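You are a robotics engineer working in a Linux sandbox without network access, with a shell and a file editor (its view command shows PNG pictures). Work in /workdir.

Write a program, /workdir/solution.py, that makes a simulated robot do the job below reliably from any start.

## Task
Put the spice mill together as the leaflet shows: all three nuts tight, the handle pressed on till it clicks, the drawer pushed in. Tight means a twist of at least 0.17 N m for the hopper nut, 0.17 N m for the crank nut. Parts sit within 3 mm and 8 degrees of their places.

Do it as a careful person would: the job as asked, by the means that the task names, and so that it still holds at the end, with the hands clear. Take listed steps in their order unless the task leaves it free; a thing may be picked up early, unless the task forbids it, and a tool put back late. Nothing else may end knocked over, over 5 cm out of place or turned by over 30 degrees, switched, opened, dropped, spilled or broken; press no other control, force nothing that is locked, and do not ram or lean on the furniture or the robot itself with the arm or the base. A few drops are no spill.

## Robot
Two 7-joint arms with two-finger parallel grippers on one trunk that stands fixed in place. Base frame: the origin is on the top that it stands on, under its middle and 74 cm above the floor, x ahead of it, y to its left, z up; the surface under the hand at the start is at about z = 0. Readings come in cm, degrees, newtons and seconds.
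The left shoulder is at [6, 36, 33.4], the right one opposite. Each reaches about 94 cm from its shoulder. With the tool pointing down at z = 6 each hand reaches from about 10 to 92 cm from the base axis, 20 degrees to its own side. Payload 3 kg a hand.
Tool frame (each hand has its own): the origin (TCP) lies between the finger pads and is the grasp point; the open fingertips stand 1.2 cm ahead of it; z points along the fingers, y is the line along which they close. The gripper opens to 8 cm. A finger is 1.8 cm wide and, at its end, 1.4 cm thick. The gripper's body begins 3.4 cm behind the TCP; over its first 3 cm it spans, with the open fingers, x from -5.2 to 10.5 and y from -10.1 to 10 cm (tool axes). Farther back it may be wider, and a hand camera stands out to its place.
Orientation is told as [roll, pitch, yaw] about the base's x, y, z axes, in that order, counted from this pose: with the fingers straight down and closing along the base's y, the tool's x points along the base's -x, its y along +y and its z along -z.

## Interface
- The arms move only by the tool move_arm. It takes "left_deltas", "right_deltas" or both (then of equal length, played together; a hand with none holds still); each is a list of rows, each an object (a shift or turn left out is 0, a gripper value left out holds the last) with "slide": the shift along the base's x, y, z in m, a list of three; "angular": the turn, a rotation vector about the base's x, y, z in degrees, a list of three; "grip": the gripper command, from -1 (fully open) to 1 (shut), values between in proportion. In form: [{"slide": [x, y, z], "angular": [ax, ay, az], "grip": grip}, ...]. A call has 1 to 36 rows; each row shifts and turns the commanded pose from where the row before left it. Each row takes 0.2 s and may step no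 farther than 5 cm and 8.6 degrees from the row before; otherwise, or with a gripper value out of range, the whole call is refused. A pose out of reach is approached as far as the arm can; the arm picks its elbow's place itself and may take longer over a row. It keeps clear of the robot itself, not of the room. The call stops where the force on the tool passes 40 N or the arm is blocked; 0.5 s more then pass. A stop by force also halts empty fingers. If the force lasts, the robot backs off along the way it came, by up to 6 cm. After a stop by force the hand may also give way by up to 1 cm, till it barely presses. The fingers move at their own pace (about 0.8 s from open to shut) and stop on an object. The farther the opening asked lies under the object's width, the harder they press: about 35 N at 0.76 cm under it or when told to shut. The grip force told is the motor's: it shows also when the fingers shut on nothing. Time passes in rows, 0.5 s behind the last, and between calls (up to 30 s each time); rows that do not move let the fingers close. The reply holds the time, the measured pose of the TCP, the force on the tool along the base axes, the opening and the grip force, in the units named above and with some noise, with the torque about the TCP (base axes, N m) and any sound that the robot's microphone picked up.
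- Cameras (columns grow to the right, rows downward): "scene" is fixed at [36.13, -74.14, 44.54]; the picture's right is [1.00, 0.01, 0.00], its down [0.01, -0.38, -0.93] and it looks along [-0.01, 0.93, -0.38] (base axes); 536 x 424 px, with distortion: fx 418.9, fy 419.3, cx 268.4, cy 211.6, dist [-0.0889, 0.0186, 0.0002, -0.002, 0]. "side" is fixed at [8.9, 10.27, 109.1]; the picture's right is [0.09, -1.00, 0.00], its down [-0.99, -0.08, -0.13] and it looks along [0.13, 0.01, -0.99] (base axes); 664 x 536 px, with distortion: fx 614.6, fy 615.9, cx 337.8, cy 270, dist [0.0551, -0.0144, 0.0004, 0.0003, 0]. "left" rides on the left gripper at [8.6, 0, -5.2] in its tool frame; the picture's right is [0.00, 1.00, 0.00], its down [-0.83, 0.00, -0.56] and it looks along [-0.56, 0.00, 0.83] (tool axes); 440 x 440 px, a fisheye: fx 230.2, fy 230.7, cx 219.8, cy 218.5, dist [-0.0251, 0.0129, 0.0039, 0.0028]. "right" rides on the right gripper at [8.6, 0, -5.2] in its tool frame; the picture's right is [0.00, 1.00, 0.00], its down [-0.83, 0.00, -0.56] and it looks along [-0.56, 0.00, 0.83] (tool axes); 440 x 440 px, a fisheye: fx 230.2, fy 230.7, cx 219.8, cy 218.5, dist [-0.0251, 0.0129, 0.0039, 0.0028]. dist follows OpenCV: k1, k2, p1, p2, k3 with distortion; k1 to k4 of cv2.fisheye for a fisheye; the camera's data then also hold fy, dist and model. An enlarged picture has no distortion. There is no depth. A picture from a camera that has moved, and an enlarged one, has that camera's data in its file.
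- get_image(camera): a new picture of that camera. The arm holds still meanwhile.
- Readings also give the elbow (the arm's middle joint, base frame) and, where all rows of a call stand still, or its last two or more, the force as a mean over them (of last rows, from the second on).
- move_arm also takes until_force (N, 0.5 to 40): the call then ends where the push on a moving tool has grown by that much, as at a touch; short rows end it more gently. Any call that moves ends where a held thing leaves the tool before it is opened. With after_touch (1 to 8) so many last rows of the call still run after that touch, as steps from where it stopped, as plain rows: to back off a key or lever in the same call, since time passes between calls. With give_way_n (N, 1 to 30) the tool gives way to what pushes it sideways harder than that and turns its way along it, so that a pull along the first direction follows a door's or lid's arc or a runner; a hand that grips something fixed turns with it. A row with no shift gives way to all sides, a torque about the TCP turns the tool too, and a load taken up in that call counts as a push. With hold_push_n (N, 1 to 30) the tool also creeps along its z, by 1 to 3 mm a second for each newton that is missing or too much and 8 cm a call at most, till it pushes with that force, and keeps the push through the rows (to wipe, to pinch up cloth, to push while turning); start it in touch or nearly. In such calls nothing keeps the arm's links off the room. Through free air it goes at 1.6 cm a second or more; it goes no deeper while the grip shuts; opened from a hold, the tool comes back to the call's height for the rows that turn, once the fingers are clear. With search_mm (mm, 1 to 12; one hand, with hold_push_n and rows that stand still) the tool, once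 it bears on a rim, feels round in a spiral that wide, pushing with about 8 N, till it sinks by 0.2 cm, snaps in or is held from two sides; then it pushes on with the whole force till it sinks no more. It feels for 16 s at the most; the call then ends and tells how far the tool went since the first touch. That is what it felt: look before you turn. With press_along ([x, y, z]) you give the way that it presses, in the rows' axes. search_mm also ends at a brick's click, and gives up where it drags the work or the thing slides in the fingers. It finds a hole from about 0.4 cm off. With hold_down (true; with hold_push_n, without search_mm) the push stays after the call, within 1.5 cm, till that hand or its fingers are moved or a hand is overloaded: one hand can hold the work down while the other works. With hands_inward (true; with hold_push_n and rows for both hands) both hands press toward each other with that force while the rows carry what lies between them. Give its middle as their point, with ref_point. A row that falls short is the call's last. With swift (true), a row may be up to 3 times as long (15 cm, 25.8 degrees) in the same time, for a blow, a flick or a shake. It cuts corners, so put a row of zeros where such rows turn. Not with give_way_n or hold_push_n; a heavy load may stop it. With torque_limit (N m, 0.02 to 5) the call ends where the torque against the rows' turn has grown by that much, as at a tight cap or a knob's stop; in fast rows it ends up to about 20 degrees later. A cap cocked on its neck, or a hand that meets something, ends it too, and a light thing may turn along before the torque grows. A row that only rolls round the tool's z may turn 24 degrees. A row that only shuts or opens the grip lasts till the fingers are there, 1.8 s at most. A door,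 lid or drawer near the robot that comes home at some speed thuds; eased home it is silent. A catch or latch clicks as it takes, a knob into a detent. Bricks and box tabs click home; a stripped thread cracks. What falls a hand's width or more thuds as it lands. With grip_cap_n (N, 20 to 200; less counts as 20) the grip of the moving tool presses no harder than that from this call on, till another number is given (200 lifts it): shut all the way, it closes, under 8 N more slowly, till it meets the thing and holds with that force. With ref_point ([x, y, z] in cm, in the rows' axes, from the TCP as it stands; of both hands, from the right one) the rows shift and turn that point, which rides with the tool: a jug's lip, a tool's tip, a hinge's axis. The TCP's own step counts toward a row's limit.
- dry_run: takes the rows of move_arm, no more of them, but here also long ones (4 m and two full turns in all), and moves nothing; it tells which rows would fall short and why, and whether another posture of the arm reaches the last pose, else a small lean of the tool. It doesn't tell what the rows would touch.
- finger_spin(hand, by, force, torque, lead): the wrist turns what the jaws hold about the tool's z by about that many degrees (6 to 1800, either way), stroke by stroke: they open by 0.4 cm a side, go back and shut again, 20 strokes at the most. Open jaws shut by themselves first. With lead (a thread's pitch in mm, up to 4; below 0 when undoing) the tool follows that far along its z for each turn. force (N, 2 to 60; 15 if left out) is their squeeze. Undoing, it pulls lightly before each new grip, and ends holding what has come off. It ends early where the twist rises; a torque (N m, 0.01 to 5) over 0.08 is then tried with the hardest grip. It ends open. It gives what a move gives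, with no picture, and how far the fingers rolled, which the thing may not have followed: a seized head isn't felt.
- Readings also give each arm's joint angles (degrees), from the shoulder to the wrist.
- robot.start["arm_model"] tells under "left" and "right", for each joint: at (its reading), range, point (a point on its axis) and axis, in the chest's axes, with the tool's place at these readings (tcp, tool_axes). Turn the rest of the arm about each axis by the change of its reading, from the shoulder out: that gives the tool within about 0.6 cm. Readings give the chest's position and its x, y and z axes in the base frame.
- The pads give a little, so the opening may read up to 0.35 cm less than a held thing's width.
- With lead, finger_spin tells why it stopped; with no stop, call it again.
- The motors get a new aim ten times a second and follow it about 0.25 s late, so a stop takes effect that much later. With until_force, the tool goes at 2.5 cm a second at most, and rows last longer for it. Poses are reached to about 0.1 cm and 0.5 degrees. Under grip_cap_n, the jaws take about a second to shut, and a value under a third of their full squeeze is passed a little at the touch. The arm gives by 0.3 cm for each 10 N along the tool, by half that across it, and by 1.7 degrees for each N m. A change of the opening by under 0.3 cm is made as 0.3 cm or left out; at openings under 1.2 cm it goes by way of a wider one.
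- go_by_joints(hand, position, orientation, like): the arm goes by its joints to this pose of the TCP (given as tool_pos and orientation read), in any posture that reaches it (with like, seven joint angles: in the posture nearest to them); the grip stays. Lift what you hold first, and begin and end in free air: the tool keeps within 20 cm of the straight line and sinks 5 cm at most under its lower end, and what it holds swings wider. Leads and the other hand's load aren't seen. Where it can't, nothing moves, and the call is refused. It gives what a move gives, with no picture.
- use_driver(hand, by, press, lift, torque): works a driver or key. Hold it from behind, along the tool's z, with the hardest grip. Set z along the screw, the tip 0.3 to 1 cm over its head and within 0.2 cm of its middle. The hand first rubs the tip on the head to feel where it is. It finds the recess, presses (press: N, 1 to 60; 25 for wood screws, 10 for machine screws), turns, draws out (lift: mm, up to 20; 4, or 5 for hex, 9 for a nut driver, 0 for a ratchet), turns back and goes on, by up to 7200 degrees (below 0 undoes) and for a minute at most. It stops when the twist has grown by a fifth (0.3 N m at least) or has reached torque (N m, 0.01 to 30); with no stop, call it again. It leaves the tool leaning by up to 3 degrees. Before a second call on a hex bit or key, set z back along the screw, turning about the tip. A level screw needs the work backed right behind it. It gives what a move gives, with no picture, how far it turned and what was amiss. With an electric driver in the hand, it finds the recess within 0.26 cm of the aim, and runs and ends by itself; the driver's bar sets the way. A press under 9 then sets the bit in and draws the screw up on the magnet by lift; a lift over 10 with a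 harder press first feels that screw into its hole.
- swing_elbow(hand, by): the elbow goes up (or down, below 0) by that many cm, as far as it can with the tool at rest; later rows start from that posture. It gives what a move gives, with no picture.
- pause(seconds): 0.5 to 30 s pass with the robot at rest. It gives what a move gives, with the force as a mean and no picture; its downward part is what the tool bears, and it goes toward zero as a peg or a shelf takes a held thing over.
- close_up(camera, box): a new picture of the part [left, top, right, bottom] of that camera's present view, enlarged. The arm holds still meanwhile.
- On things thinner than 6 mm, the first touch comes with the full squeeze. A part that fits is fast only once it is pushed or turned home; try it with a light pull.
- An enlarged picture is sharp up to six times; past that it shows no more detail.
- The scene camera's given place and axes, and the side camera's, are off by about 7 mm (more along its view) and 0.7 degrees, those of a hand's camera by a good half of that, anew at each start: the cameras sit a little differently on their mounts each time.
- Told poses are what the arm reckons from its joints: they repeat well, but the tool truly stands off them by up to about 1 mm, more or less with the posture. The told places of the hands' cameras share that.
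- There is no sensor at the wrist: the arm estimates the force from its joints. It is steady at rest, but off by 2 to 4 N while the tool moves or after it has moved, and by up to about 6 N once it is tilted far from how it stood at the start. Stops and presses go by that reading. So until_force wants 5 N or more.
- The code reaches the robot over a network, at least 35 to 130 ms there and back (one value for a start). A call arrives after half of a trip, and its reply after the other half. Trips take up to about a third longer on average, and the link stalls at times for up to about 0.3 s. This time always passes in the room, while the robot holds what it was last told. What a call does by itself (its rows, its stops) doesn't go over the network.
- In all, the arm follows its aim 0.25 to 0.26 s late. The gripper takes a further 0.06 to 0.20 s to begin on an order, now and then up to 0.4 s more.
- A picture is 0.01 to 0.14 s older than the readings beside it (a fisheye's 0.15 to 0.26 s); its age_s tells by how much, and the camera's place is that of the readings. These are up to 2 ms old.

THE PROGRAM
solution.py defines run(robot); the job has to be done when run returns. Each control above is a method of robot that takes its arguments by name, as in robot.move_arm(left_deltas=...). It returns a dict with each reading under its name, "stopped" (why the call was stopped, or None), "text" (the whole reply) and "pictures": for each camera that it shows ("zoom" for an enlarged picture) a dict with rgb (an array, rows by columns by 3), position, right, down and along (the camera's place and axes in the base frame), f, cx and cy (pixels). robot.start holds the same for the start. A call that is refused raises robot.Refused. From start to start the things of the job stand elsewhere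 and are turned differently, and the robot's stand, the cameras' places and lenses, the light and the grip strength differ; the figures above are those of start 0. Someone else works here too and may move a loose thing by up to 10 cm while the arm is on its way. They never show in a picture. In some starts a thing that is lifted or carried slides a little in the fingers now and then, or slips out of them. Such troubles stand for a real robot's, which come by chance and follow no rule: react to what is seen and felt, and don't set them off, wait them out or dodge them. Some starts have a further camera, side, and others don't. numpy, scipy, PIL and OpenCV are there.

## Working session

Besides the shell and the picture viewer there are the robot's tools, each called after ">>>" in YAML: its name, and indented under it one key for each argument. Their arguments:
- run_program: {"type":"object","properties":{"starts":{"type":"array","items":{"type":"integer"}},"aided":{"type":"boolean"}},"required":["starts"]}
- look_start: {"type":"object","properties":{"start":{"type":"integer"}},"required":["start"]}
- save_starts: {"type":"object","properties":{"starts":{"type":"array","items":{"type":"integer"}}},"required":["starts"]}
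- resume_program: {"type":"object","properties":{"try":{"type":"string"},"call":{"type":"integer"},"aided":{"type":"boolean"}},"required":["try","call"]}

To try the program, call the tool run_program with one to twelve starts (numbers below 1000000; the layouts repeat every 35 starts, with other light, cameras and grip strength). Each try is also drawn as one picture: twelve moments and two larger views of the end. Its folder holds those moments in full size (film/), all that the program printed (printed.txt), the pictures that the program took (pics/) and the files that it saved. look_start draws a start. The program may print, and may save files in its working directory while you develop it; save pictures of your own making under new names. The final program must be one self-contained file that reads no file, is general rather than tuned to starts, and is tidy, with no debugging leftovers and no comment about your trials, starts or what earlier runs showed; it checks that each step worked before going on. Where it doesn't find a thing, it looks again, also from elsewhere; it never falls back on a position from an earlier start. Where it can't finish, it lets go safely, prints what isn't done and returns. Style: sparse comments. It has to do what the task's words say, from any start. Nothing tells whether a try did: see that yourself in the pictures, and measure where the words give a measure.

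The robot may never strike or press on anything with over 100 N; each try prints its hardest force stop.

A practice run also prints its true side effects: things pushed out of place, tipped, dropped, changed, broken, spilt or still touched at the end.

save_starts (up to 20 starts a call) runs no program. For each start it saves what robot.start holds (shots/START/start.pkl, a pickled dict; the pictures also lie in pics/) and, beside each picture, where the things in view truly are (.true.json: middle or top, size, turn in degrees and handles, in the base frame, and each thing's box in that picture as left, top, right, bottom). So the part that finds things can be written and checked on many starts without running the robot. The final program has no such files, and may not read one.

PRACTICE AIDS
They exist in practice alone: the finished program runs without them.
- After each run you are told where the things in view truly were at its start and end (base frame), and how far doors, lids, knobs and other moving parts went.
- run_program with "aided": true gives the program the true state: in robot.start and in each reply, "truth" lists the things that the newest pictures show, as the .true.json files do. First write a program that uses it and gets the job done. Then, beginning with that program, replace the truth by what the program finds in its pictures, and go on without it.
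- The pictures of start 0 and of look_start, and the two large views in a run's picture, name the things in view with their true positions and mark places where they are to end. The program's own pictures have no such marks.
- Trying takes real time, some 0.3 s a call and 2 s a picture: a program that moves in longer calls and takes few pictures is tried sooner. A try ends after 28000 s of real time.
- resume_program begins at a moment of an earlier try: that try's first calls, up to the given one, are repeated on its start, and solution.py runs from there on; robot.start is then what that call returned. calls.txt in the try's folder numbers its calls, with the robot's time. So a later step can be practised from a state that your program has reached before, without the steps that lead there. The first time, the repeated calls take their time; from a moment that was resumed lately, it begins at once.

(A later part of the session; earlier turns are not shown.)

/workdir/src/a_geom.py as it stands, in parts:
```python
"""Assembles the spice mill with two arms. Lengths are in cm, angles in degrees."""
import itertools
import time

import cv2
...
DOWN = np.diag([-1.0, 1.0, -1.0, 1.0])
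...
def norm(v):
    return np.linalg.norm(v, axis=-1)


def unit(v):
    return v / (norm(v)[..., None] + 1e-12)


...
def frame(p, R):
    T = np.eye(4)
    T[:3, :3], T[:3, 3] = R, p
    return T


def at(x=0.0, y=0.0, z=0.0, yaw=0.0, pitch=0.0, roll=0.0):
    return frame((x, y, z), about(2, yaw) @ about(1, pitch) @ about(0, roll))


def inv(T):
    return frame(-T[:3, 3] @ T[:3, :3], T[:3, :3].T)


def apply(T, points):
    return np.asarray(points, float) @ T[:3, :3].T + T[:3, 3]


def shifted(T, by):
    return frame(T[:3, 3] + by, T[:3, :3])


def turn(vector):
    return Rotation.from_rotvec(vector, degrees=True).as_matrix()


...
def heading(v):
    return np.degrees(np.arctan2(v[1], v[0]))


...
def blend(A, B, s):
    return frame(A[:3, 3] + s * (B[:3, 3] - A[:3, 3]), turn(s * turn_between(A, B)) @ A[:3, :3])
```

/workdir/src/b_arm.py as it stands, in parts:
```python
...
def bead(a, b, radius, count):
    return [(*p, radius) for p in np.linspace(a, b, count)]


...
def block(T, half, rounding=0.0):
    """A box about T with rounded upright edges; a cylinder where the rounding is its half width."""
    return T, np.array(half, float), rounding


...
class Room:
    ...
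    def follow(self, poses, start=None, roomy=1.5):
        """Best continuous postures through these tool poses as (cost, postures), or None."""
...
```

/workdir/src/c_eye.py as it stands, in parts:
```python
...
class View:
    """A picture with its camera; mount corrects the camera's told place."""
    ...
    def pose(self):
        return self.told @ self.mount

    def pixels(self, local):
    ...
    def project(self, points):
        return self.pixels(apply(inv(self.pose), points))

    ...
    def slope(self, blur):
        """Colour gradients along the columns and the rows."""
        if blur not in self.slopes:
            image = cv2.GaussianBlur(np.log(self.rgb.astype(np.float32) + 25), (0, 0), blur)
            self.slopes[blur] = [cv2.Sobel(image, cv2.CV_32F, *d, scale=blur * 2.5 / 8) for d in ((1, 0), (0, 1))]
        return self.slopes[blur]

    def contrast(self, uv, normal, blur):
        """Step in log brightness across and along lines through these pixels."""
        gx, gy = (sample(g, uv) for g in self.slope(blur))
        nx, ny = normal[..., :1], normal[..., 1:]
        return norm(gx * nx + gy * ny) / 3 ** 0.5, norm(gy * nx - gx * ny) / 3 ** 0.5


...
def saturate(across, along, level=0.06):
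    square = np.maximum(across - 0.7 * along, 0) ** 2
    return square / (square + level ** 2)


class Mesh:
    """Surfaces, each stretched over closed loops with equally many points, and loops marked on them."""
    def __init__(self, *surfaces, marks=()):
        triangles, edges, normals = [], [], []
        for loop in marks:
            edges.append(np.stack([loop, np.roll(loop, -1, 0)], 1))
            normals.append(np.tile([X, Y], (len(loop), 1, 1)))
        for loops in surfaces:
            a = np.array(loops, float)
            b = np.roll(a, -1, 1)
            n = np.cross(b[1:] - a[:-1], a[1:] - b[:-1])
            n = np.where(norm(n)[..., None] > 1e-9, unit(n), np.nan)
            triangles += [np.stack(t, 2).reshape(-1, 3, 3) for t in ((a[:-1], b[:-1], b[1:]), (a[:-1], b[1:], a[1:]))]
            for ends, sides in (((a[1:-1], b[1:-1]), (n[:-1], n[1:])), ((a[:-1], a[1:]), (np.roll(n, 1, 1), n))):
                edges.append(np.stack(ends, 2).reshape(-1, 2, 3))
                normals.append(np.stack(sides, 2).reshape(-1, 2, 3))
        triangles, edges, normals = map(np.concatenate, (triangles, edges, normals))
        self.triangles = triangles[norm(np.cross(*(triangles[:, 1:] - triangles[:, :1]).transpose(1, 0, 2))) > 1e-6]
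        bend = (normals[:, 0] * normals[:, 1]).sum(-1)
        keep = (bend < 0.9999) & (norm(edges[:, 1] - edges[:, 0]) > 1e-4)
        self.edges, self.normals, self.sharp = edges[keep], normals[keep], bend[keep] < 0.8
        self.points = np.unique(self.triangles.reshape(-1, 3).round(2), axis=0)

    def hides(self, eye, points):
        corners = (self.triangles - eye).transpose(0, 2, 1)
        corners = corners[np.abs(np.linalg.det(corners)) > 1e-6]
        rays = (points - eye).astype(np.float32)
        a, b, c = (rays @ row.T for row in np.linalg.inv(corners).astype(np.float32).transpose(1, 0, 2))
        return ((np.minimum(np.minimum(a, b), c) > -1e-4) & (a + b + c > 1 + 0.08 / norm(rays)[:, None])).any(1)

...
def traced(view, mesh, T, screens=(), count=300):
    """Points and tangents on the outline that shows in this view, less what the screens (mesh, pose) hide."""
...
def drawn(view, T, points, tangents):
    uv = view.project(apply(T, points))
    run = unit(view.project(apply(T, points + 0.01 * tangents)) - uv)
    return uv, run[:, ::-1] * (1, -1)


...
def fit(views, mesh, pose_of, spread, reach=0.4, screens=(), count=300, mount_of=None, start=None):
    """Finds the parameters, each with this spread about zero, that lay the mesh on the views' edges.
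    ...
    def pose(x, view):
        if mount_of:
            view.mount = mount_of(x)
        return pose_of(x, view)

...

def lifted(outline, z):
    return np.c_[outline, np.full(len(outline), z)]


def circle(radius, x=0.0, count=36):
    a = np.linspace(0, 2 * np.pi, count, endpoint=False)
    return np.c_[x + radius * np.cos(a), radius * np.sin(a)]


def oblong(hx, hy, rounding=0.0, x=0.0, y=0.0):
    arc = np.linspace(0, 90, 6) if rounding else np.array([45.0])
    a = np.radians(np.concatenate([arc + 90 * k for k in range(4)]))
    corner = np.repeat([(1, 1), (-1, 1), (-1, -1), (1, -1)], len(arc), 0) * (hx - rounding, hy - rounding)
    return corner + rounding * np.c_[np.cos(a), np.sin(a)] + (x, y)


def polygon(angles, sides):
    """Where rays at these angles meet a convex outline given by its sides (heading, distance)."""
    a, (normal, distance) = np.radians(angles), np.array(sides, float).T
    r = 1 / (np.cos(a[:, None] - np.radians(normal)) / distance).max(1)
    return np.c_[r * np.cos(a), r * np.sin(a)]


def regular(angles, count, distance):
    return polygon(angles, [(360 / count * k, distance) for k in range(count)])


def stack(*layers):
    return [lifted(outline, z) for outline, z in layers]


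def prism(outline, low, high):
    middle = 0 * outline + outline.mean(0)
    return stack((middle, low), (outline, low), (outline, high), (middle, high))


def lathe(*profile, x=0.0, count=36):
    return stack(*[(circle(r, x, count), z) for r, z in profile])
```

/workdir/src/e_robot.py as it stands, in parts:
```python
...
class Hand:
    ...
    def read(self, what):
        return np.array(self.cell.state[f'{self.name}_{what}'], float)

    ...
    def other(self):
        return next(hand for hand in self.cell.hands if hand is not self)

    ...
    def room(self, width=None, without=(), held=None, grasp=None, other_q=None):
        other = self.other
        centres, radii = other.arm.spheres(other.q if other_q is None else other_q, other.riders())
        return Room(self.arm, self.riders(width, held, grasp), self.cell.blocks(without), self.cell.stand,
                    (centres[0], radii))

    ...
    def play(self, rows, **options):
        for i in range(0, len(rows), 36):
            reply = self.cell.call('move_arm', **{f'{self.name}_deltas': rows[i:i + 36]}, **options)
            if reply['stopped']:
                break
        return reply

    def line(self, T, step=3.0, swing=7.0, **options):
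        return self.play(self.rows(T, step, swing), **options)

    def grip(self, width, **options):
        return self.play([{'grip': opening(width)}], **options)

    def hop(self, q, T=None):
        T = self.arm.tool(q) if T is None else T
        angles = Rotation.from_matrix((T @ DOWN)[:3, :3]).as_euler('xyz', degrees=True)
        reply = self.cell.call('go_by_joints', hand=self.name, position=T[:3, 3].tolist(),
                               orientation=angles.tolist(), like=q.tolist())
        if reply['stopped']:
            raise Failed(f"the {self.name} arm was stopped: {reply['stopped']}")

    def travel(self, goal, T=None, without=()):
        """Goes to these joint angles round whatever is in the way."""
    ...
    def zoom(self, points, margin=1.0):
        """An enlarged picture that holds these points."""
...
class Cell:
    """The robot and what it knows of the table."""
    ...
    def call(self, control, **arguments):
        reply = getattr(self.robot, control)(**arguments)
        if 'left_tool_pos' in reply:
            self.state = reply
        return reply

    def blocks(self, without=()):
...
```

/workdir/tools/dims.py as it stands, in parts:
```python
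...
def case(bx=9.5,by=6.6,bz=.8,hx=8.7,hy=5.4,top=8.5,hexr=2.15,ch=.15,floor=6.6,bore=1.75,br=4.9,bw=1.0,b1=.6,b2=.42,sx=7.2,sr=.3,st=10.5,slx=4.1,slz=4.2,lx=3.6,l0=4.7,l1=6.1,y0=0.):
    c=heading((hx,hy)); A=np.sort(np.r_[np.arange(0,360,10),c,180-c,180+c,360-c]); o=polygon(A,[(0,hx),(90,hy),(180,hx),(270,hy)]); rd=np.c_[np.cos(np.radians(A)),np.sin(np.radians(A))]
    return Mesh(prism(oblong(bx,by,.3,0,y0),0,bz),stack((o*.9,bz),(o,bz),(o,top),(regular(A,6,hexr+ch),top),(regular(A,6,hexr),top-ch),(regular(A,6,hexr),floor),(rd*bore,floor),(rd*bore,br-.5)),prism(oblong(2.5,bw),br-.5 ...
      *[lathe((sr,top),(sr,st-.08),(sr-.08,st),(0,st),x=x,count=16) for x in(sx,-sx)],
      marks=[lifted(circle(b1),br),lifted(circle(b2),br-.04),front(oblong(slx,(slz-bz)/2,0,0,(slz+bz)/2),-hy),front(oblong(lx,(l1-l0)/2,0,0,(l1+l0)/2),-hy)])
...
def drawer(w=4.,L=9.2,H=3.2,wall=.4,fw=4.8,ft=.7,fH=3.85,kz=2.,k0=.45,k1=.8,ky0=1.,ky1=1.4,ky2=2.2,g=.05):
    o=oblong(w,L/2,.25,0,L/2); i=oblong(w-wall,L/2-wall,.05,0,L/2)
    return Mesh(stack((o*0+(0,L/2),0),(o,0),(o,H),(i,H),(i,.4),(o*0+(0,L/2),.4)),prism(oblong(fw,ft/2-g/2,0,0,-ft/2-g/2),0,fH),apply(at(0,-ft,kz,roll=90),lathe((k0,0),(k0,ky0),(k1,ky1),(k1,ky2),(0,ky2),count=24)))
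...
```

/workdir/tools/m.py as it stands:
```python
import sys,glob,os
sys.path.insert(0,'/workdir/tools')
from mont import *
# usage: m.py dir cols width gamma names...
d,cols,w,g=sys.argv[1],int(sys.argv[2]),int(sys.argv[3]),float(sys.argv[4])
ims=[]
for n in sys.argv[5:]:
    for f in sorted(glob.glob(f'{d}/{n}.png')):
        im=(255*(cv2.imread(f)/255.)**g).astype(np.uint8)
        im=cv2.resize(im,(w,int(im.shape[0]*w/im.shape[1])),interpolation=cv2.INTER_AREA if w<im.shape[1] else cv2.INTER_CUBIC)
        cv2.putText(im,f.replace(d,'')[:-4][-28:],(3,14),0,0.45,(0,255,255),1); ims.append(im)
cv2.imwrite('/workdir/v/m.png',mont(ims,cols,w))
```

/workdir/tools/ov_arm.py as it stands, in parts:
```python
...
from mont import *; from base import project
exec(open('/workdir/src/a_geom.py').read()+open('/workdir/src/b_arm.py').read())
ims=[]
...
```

View /workdir/v/m.png

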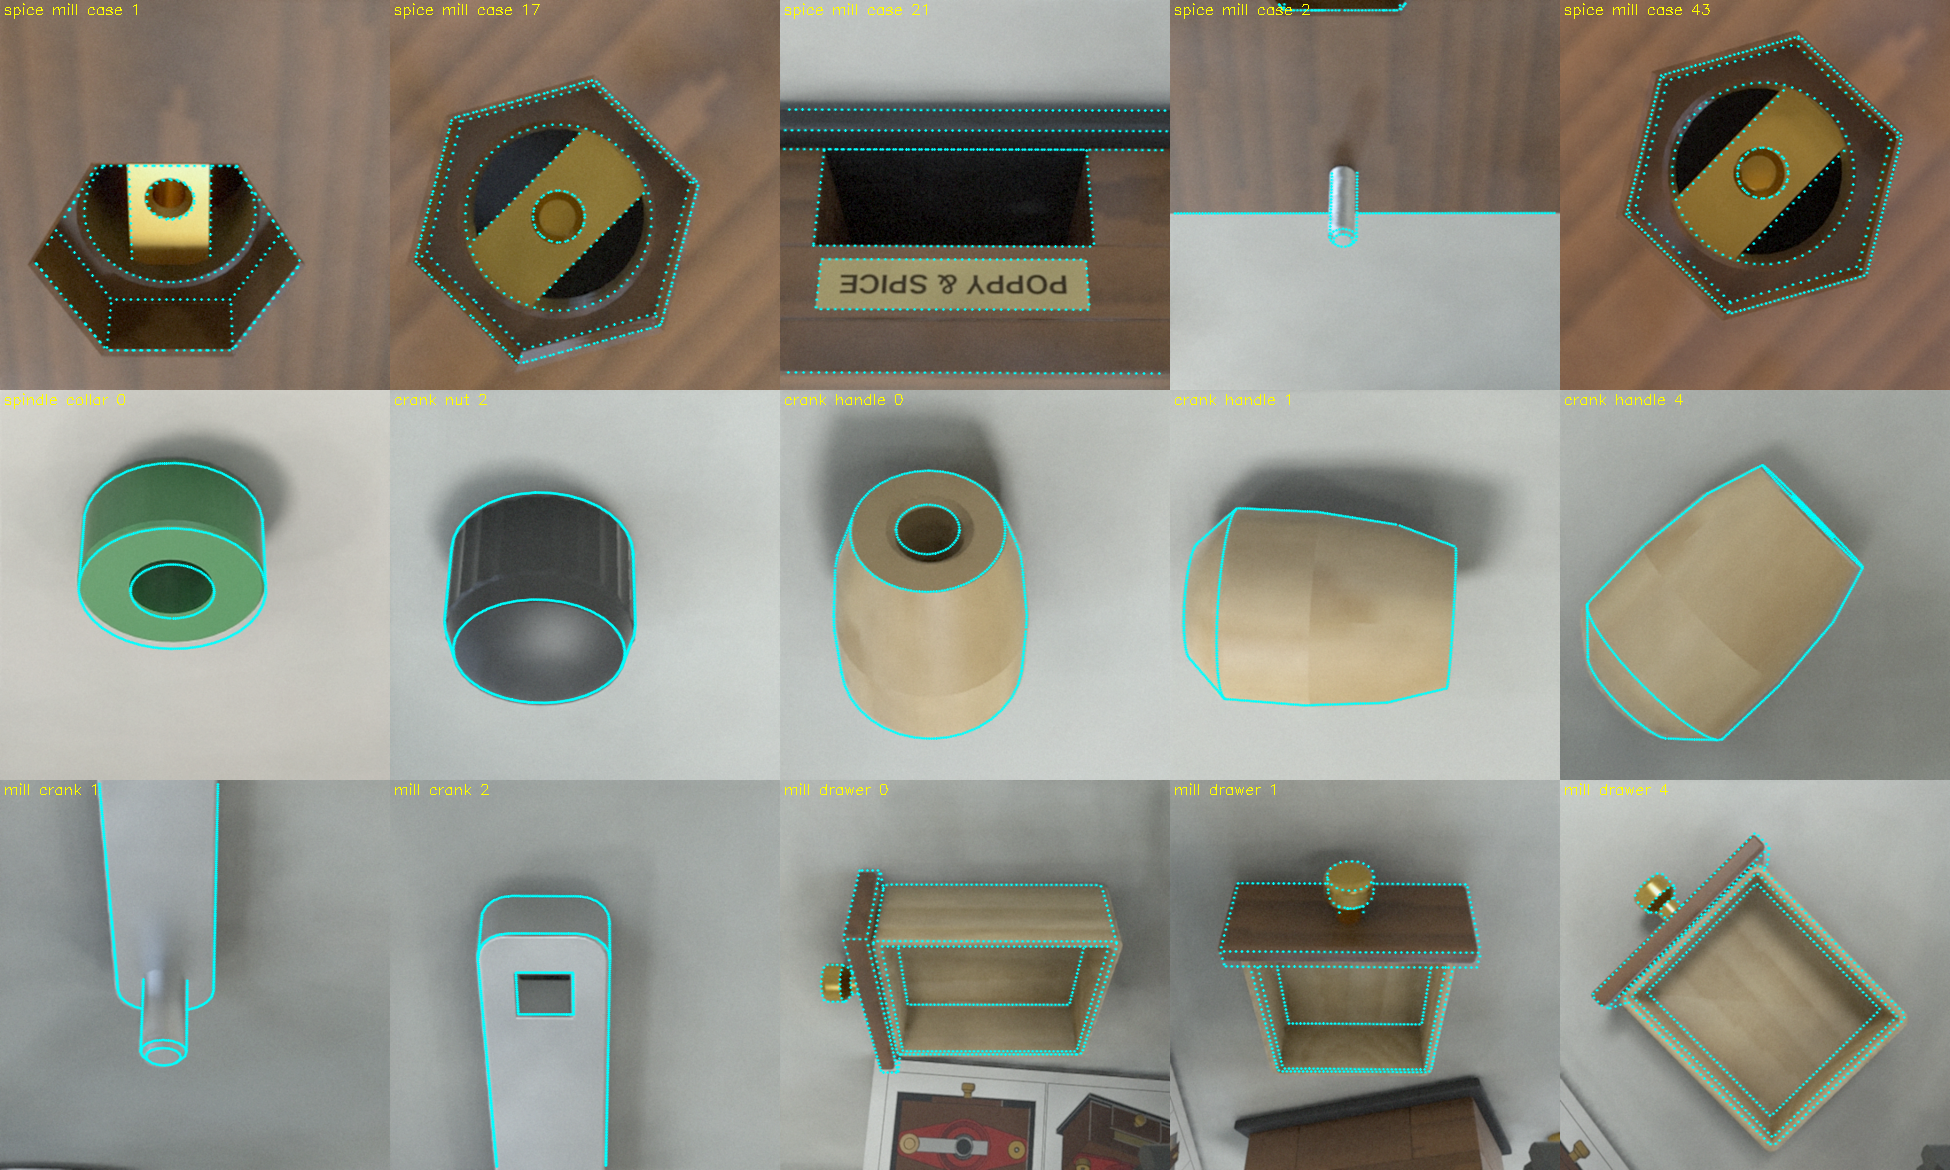

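```bash
cd /workdir
sed -i 's/bend\[keep\] < 0.8/bend[keep] < 0.55/' src/c_eye.py
python3 - <<'E'
s=open('/workdir/src/c_eye.py').read()
s=s.replace('''    def hides(self''','''    def joined(self, other, T):
        both = copy.copy(self)
        for name in ('triangles', 'edges', 'points'):
            setattr(both, name, np.r_[getattr(self, name), apply(T, getattr(other, name))])
        both.normals, both.sharp = np.r_[self.normals, other.normals @ T[:3, :3].T], np.r_[self.sharp, other.sharp]
        return both

    def hides(self''')
s=s.replace('''    def contrast(self''','''    def ridges(self, spread):
        """Edge strength for eight directions, shrunk so that a pixel is about this spread; and its scale."""
        shrink = 2 ** int(np.clip(np.log2(spread / 1.2), 0, 3))
        if ('ridges', shrink) not in self.slopes:
            gx, gy = self.slope(1.0 if shrink < 4 else 2.0)
            xx, xy, yy = ((a * b).mean(2) for a, b in ((gx, gx), (gx, gy), (gy, gy)))
            layers = []
            for a in np.arange(8) * np.pi / 8:
                across = np.maximum(xx * np.cos(a) ** 2 + xy * np.sin(2 * a) + yy * np.sin(a) ** 2, 0)
                layer = saturate(np.sqrt(across), 2 * np.sqrt(np.maximum(xx + yy - across, 0))).astype(np.float32)
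                layer = cv2.dilate(layer, np.ones((shrink | 1, shrink | 1), np.uint8))[::shrink, ::shrink]
                layers.append(np.pad(cv2.GaussianBlur(layer, (0, 0), 0.8), 1))
            self.slopes['ridges', shrink] = np.array(layers)
        return self.slopes['ridges', shrink], shrink

    def contrast(self''')
s=s.replace('''def lifted(''','''def grid(reach, step, axes=(X, Y)):
    steps = np.arange(-int(reach / step), int(reach / step) + 1) * step
    shifts = np.array(list(itertools.product(steps, repeat=len(axes)))) @ np.array(axes)
    return shifts[norm(shifts) <= reach + 1e-6]


def search(view, mesh, poses, shifts, step, screens=(), keep=1):
    """The poses, each tried with all these shifts, whose outlines best meet the view's edges, as (score, pose)."""
    eye, found = view.pose, []
    layers, shrink = view.ridges(step * view.focal[0] / norm(poses[0][:3, 3] - eye[:3, 3]))
    for T in poses:
        points, tangents = traced(view, mesh, T, screens, 90)
        if len(points) < 10:
            continue
        normal = drawn(view, T, points, tangents)[1]
        way = np.round(np.arctan2(normal[:, 1], normal[:, 0]) * 8 / np.pi).astype(int) % 8
        local = apply(inv(eye) @ T, points).astype(np.float32) + (shifts @ eye[:3, :3]).astype(np.float32)[:, None]
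        cells = np.clip(view.pixels(local) / shrink + 1.5, 0, np.array(layers.shape[:0:-1]) - 1).astype(int)
        score = layers[way, cells[..., 1], cells[..., 0]].sum(1) / (len(points) + 5)
        for _ in range(keep):
            best = score.argmax()
            found.append((score[best], shifted(T, shifts[best])))
            score = np.where(norm(shifts - shifts[best]) > 2.1 * step, score, 0)
    return sorted(found, key=lambda item: -item[0])[:keep]


def refine(views, mesh, T, spread, reach=0.3, screens=(), axes=np.eye(3), pivot=(0, 0, 0)):
    """Fits a pose near T; spread is that of the shifts along and the turns about these axes."""
    centre = apply(T, pivot)

    def pose_of(x, _=None):
        R = turn(axes @ x[3:])
        return frame(centre + axes @ x[:3] + R @ (T[:3, 3] - centre), R @ T[:3, :3])

    x, score = fit(views, mesh, pose_of, np.maximum(spread, 1e-3), reach, screens)
    return score, pose_of(x)


def lifted(''',1)
open('/workdir/src/c_eye.py','w').write(s)
s=open('/workdir/src/a_geom.py').read()
s=s.replace("import itertools\nimport time\n","import copy\nimport itertools\n")
open('/workdir/src/a_geom.py','w').write(s)
E
cat > src/d_parts.py <<'E'

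# ---------------------------------------------------------------- the parts
# Each part's frame has its origin on its axis, level with its foot. Fronts face -y.

CASE_TOP, BEARING, STUD_X, STUD_TOP, FRONT, SILL = 8.5, 6.3, 7.2, 10.5, -5.47, 1.0


def on_front(half_width, low, high):
    return apply(at(0, FRONT, roll=90), lifted(oblong(half_width, (high - low) / 2, y=(high + low) / 2), 0))


def case_mesh():
    corner = heading((8.66, -FRONT))
    angles = np.sort(np.r_[0:360:10, corner, 180 - corner, 180 + corner, 360 - corner])
    body = polygon(angles, [(0, 8.66), (90, -FRONT), (180, 8.66), (270, -FRONT)])
    pocket, bore = regular(angles, 6, 2.14), 1.7 * unit(body)
    wood = stack((0.9 * body, SILL), (body, SILL), (body, CASE_TOP), (pocket * 1.05, CASE_TOP),
                 (pocket, CASE_TOP - 0.1), (pocket, 6.8), (bore, 6.8), (bore, 5.5))
    studs = [lathe((0.3, CASE_TOP), (0.3, STUD_TOP - 0.1), (0.22, STUD_TOP), (0, STUD_TOP), x=x, count=16)
             for x in (STUD_X, -STUD_X)]
    return Mesh(prism(oblong(9.46, 6.56, 0.3), 0.2, SILL), wood, prism(oblong(2.5, 0.81), 5.6, BEARING), *studs,
                marks=[lifted(circle(0.48), BEARING), lifted(pocket, CASE_TOP - 0.1),
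                       on_front(4.28, SILL, 4.5), on_front(4.0, 4.95, 6.55)])


def hopper_mesh():
    quarter = np.array([(8.7, 0.84), (8.62, 1.13), (8.42, 1.38), (8.16, 1.53), (2.9, 2.85)])
    half = np.r_[quarter, quarter[::-1] * (-1, 1)]
    holes = [lifted(circle(0.36, x, 16), 0.47) for x in (STUD_X, -STUD_X)]
    bowl = lathe((2.85, 0.47), (2.76, 0.47), (3.6, 4.5), (3.3, 4.5), (2.46, 0.47))
    return Mesh(prism(np.r_[half, -half], 0, 0.47), bowl,
                marks=[lifted(oblong(3.18, 0.9), 4.5), lifted(circle(0.55), 4.5), *holes])


def spindle_mesh():
    return Mesh(lathe((0, 0), (0.25, 0), (0.33, 0.1), (0.33, 0.95), (1.3, 0.95), (1.3, 1.62), (0.665, 3.58),
                      (0.5, 3.58), (0.5, 8.9), (0, 8.9), count=24),
                prism(oblong(0.354, 0.354), 8.9, 9.68),
                lathe((0.293, 9.68), (0.293, 10.7), (0.21, 10.78), (0, 10.78), count=16))


def ring_mesh():
    flats = regular(np.arange(0, 360, 10), 6, 2.1)
    return Mesh(stack((0.9 * flats, 0), (flats, 0), (flats, 2.4), (circle(1.65), 2.4), (circle(1.28), 1.2),
                      (circle(1.45), 0), (0.9 * flats, 0)), marks=[lifted(circle(1.28), 1.2)])


def crank_mesh():
    hub, tip = oblong(4.63, 0.89, 0.42, 3.59), oblong(4.63, 0.89, 0.7, 3.59)
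    return Mesh(prism(np.r_[tip[:6], hub[6:18], tip[18:]], 0, 0.78),
                lathe((0.4, 0.78), (0.4, 2.28), (0.3, 2.38), (0, 2.38), x=STUD_X, count=16),
                marks=[lifted(oblong(0.385, 0.385), 0.78)])


def drawer_mesh():
    outer, inner = oblong(4.17, 4.7, 0.25, y=4.7), oblong(3.85, 4.38, 0.05, y=4.7)
    middle = 0 * outer + (0, 4.7)
    knob = lathe((0.45, 0), (0.45, 0.8), (0.87, 1.18), (0.87, 1.98), (0, 1.98), count=24)
    return Mesh(stack((middle, 0), (outer, 0), (outer, 3.25), (inner, 3.25), (inner, 0.4), (middle, 0.4)),
                prism(oblong(4.78, 0.37, y=-0.5), 0, 3.75), apply(at(0, -0.87, 1.92, roll=90), knob))


def washer(radius, hole, height, bevel):
    return Mesh(lathe((0.9, 0), (radius - bevel, 0), (radius, bevel), (radius, height - bevel),
                      (radius - bevel, height), (hole, height), (hole, 0), (0.9, 0)))


def post(radius, low, high, x=0.0, y=0.0):
    return block(at(x, y, (low + high) / 2), (radius, radius, (high - low) / 2), radius)


def slab(hx, hy, low, high, x=0.0, y=0.0):
    return block(at(x, y, (low + high) / 2), (hx, hy, (high - low) / 2))


class Kind:
    """A part's shape: a mesh to see it by, blocks to avoid, spheres to carry, and the turn that maps it on itself."""

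    def __init__(self, name, mesh, blocks, spheres=(), period=360):
        self.name, self.mesh, self.blocks, self.period = name, mesh, blocks, period
        self.spheres = np.array(spheres, float).reshape(-1, 4)
        self.middle = (mesh.points.min(0) + mesh.points.max(0)) / 2
        self.radius = norm(mesh.points - self.middle).max()


CASE = Kind('case', case_mesh(),
            [slab(9.5, 6.6, 0, SILL), slab(8.7, 5.5, 0, CASE_TOP), post(0.3, 8, STUD_TOP, STUD_X),
             post(0.3, 8, STUD_TOP, -STUD_X)],
            [(x, y, 4.2, 4.2) for x in (-6, -2, 2, 6) for y in (-3, 3)])
HOLDER = Kind('holder', Mesh(prism(oblong(3, 3), 0, 1.8)), [slab(3, 3, 0, 1.8)], period=90)
SPINDLE = Kind('spindle', spindle_mesh(), [post(1.3, 1, 3), post(0.5, 0, 9), post(0.35, 9, 10.8)],
               [(0, 0, 1.5, 1.5)] + bead((0, 0, 4), (0, 0, 10), 0.7, 4), 90)
RING = Kind('burr ring', ring_mesh(), [post(2.4, 0, 2.4)], [(*p, 1.2, 1.2) for p in circle(1.3, count=6)], 60)
HOPPER = Kind('hopper', hopper_mesh(), [slab(8.7, 1.9, 0, 0.5), slab(5.5, 2.8, 0, 0.5), post(3.6, 0, 4.5)],
              [(0, 0, 3.3, 3.3)] + [(x, y, 1, 1) for x in (-7.8, -5.5, 5.5, 7.8) for y in (-1, 1)], 180)
NUT = Kind('hopper nut', washer(1.22, 0.32, 1.3, 0.07), [post(1.25, 0, 1.3)], [(0, 0, 1.2, 1.2)], 0)
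COLLAR = Kind('collar', washer(1.2, 0.535, 1.1, 0.06), [post(1.2, 0, 1.1)], [(0, 0, 1.2, 1.2)], 0)
CRANK = Kind('crank', crank_mesh(), [slab(4.65, 0.9, 0, 0.8, 3.6), post(0.4, 0, 2.4, STUD_X)],
             bead((-0.2, 0, 0.9), (7.4, 0, 0.9), 0.9, 6))
CAP = Kind('crank nut', Mesh(lathe((0, 1.4), (0.32, 1.4), (0.32, 0), (1.25, 0), (1.25, 1.24), (1.11, 1.68),
                                   (0.65, 1.9), (0, 2.0)), marks=[lifted(circle(1.11), 1.68)]),
           [post(1.25, 0, 2)], [(0, 0, 1.25, 1.25)], 0)
HANDLE = Kind('handle', Mesh(lathe((0, 1.7), (0.41, 1.7), (0.41, 0), (0.96, 0), (1.21, 0.8), (1.315, 1.9),
                                   (1.3, 3.0), (0.77, 3.5), (0, 3.52))),
              [post(1.3, 0, 3.5)], [(0, 0, 1.2, 1.15), (0, 0, 2.3, 1.25)], 0)
DRAWER = Kind('drawer', drawer_mesh(),
              [slab(4.2, 4.7, 0, 3.3, y=4.7), slab(4.8, 0.45, 0, 3.8, y=-0.45), slab(0.9, 1, 1, 2.8, y=-1.9)],
              [(x, y, 1.8, 1.8) for x in (-3, 0, 3) for y in (0.5, 3, 5.5, 8)])
LEAFLET = Kind('leaflet', Mesh(apply(at(roll=54.5), prism(oblong(21, 16.2, y=16.2), -0.3, 0))),
               [block(at(roll=54.5) @ at(0, 16.2, -1), (21.5, 16.6, 1.4)), slab(15, 5, 0, 12, y=15),
                slab(150, 5, 0, 150, y=27)])

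SEATS = {SPINDLE: at(z=BEARING - 0.95), RING: at(z=6.8), HOPPER: at(z=CASE_TOP), COLLAR: at(z=13.0),
         CRANK: at(z=14.25), CAP: at(z=15.03), HANDLE: at(STUD_X, 0, 15.03), DRAWER: at(0, FRONT, SILL)}


class Part:
    def __init__(self, kind, pose=None):
        self.kind, self.pose, self.seat = kind, pose, None

    @property
    def middle(self):
        return apply(self.pose, self.kind.middle)

    @property
    def points(self):
        return apply(self.pose, self.kind.mesh.points)


def gripper_mesh(width):
    fingers = [prism(oblong(hx, hy, y=side * (width / 2 + y)), low, high) for side in (-1, 1)
               for hx, hy, y, low, high in ((1.0, 0.8, 0.72, -0.9, 1.25), (1.15, 1.3, 1.45, -4, -0.9))]
    return Mesh(*fingers, prism(oblong(2.1, 10.2), -9, -3.3))

E
cat > tools/build.py <<'E'
import sys,glob,re
final='--final' in sys.argv
extra=[a for a in sys.argv[1:] if not a.startswith('--')]
def source(final=False,extra=()):
    s=''.join(open(f).read() for f in sorted(glob.glob('/workdir/src/*.py')))
    if final: s=''.join(l for l in s.splitlines(True) if not l.rstrip().endswith('#D'))
    else: s+=open('/workdir/tools/dbg.py').read()+''.join(open(f).read() for f in extra)
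    return s.rstrip()+'\n'
if __name__=='__main__':
    s=source(final,extra); compile(s,'solution.py','exec'); open('/workdir/solution.py','w').write(s); print(len(s.splitlines()),'lines')
E
cat > tools/dbg.py <<'E'

# ---- debugging (not in the final build)
import pickle, time
np.set_printoptions(suppress=True,linewidth=200)
DBG=dict(n=0,cell=None,save=True)
def fmt(T): return f"{T[:3,3].round(2)} ypr{Rotation.from_matrix(T[:3,:3]).as_euler('ZYX',degrees=True).round(1)}"
def log(*a):
    c=DBG['cell']; print(f"[{c.state['time_s'] if c else 0:.0f}s #{getattr(c,'ncalls',0)}]",*a,flush=True)
def overlay(v,items,screens=(),scale=1.0):
    g=np.clip(np.log(.5)/np.log(np.clip(np.median(v.rgb)/255,.05,.9)),.55,1.2)
    im=cv2.resize((255*(v.rgb[:,:,::-1]/255.)**g).astype(np.uint8),None,fx=scale,fy=scale,interpolation=cv2.INTER_CUBIC)
    for (mesh,T),col in zip(items,itertools.cycle([(255,255,0),(255,0,255),(0,255,0)])):
        p,_=traced(v,mesh,T,screens,130)
        for u in (v.project(apply(T,p))+.5)*scale-.5: cv2.circle(im,tuple((u*16).round().astype(int)),12,col,-1,cv2.LINE_AA,4)
    return im
def dbg(name,v,items=(),screens=(),**more):
    if not DBG['save']: return
    DBG['n']+=1; name=f"d{DBG['n']:03d}_{name.replace(' ','_')}"
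    cv2.imwrite(name+'.png',overlay(v,items,screens))
    d=dict(rgb=v.rgb,told=v.told,mount=v.mount,focal=v.focal,centre=v.centre,lens=v.lens,dist=v.dist,poses=[T for _,T in items],**more)
    pickle.dump(d,open(name+'.pkl','wb'))
def mkview(d,mount=None):
    T=d['told']; return View(dict(rgb=d['rgb'],position=T[:3,3],right=T[:3,0],down=T[:3,1],along=T[:3,2],f=d['focal'][0],fy=d['focal'][1],cx=d['centre'][0],cy=d['centre'][1],model=d.get('lens'),dist=d.get('dist')),d.get('mount',np.eye(4)) if mount is None else mount)
def brief(r,h):
    t=[l for l in r['text'].splitlines() if not l.startswith(('left','right','chest','time_s'))]
    return f"pos{r[h+'_tool_pos']} o{r[h+'_orientation']} F{r[h+'_force']} M{r[h+'_moment']} w{r[h+'_width']} g{r[h+'_grip_force']} stop={r['stopped']} {t}"
TRUE={'spice mill case':(CASE,at()),'mill hopper':(HOPPER,at()),'burr spindle':(SPINDLE,at(z=.8)),'spindle holder':(HOLDER,at()),'burr ring':(RING,at()),'spindle collar':(COLLAR,at()),'hopper nut':(NUT,at()),'crank nut':(CAP,at()),'crank handle':(HANDLE,at(-1.75,0,1.4,pitch=94)),'mill crank':(CRANK,at(-3.58)),'mill drawer':(DRAWER,at(0,-3.25)),'mill leaflet':(LEAFLET,at(0,-9.6))}
def true_parts(things):
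    P={}
    for t in things:
        k,o=TRUE[t['name']]; n=k.name if k.name not in P else k.name+' 2'
        P[n]=Part(k,at(*t['centre'][:2],0,t['yaw'])@o)
    if 'holder' not in P and 'spindle' in P: P['holder']=Part(HOLDER,P['spindle'].pose@at(z=-.8))
    return P
def dbg_call(cell,control,arguments,reply):
    DBG['cell']=cell; cell.ncalls=getattr(cell,'ncalls',0)+1
    if 'left_tool_pos' in reply:
        t=[l for l in reply['text'].splitlines() if not l.startswith(('left','right','chest','time_s'))]
        if t or reply['stopped']: log(control,'says',t,reply['stopped'])
E
python3 - <<'E'
s=open('/workdir/src/e_robot.py').read()
s=s.replace("""            self.state = reply
""","""            self.state = reply
        dbg_call(self, control, arguments, reply)  #D
""")
open('/workdir/src/e_robot.py','w').write(s)
E
cat > tools/x_cal.py <<'E'
def run(robot):
    c=Cell(robot)
    th=robot.start['truth']; th=th['things'] if isinstance(th,dict) else th
    c.parts=true_parts(th); case=c.parts['case']
    L,R=c.hands
    def park(h):
        T=at(38,48 if h is L else -48,42)@DOWN
        h.travel(h.room().follow([T])[1][0])
    park(L); park(R); data=[]
    for h in (L,R):
        T=at(*case.pose[:2,3],21)@DOWN
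        q=h.room().follow([T])[1][0]; h.travel(q,T); q=h.q
        def shot(tag):
            c.call('pause',seconds=.5)
            for k,pts,m in ((0,case.points,1),(1,apply(case.pose,[(0,0,7.5)]),2.8)):
                v=h.zoom(pts,m); dbg(h.name+tag,v,[(CASE.mesh,case.pose)],tool=h.pose,hand=h.name,q=h.q)
            log(h.name,tag,brief(c.state,h.name),h.q)
        for a in (-165,-105,-45,15,75):
            q2=q.copy(); q2[6]=a; h.hop(q2); shot('j')
        h.hop(q); shot('0')
        for d in ((6,0,0),(0,6,0),(-4,0,0),(0,-6,0),(0,0,10),(0,0,-5)):
            h.line(shifted(T,d)); shot('t')
        h.line(T)
        for i in range(4):
            h.line(shifted(T,(0.03,0.05,0))); log('corr',(h.pose[:3,3]-T[:3,3]).round(2))
        for i in range(4):
            h.play([{'slide':[0,0,0]}]); log('still',(h.pose[:3,3]-T[:3,3]).round(2))
        for i in range(6):
            h.play([{'slide':[0.0002,0,0]}]); log('creep',(h.pose[:3,3]-T[:3,3]).round(2))
        for w in (8,2.5,0):
            h.grip(w); log(brief(c.state,h.name)); v=h.zoom(apply(h.pose,[(0,w/2+1,0),(0,-w/2-1,0)]),2); dbg('fing',v,[(gripper_mesh(h.width),h.pose)],tool=h.pose,hand=h.name,w=h.width)
        h.grip(8)
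        park(h)
    # push the case
    h=R; h.grip(0); P=case.pose
    A=P@at(0,-9,5)@DOWN; 
    for yaw in (0,180):
        T0,T1=P@at(-14,0,5,yaw+90)@DOWN,P@at(-3,0,5,yaw+90)@DOWN
        T0,T1=P@at(-14,0,6.5,yaw)@DOWN,P@at(-2,0,6.5,yaw)@DOWN
        r=h.room().follow([shifted(T0,10*Z),T0])
        if r: break
    h.travel(r[1][0]); h.line(T0)
    for i in range(6): h.line(blend(T0,T1,(i+1)/6),step=.5); log(brief(c.state,h.name))
    h.line(T0); h.line(shifted(T0,12*Z))
E
python3 tools/build.py tools/x_cal.py
```

```text
933 lines
```

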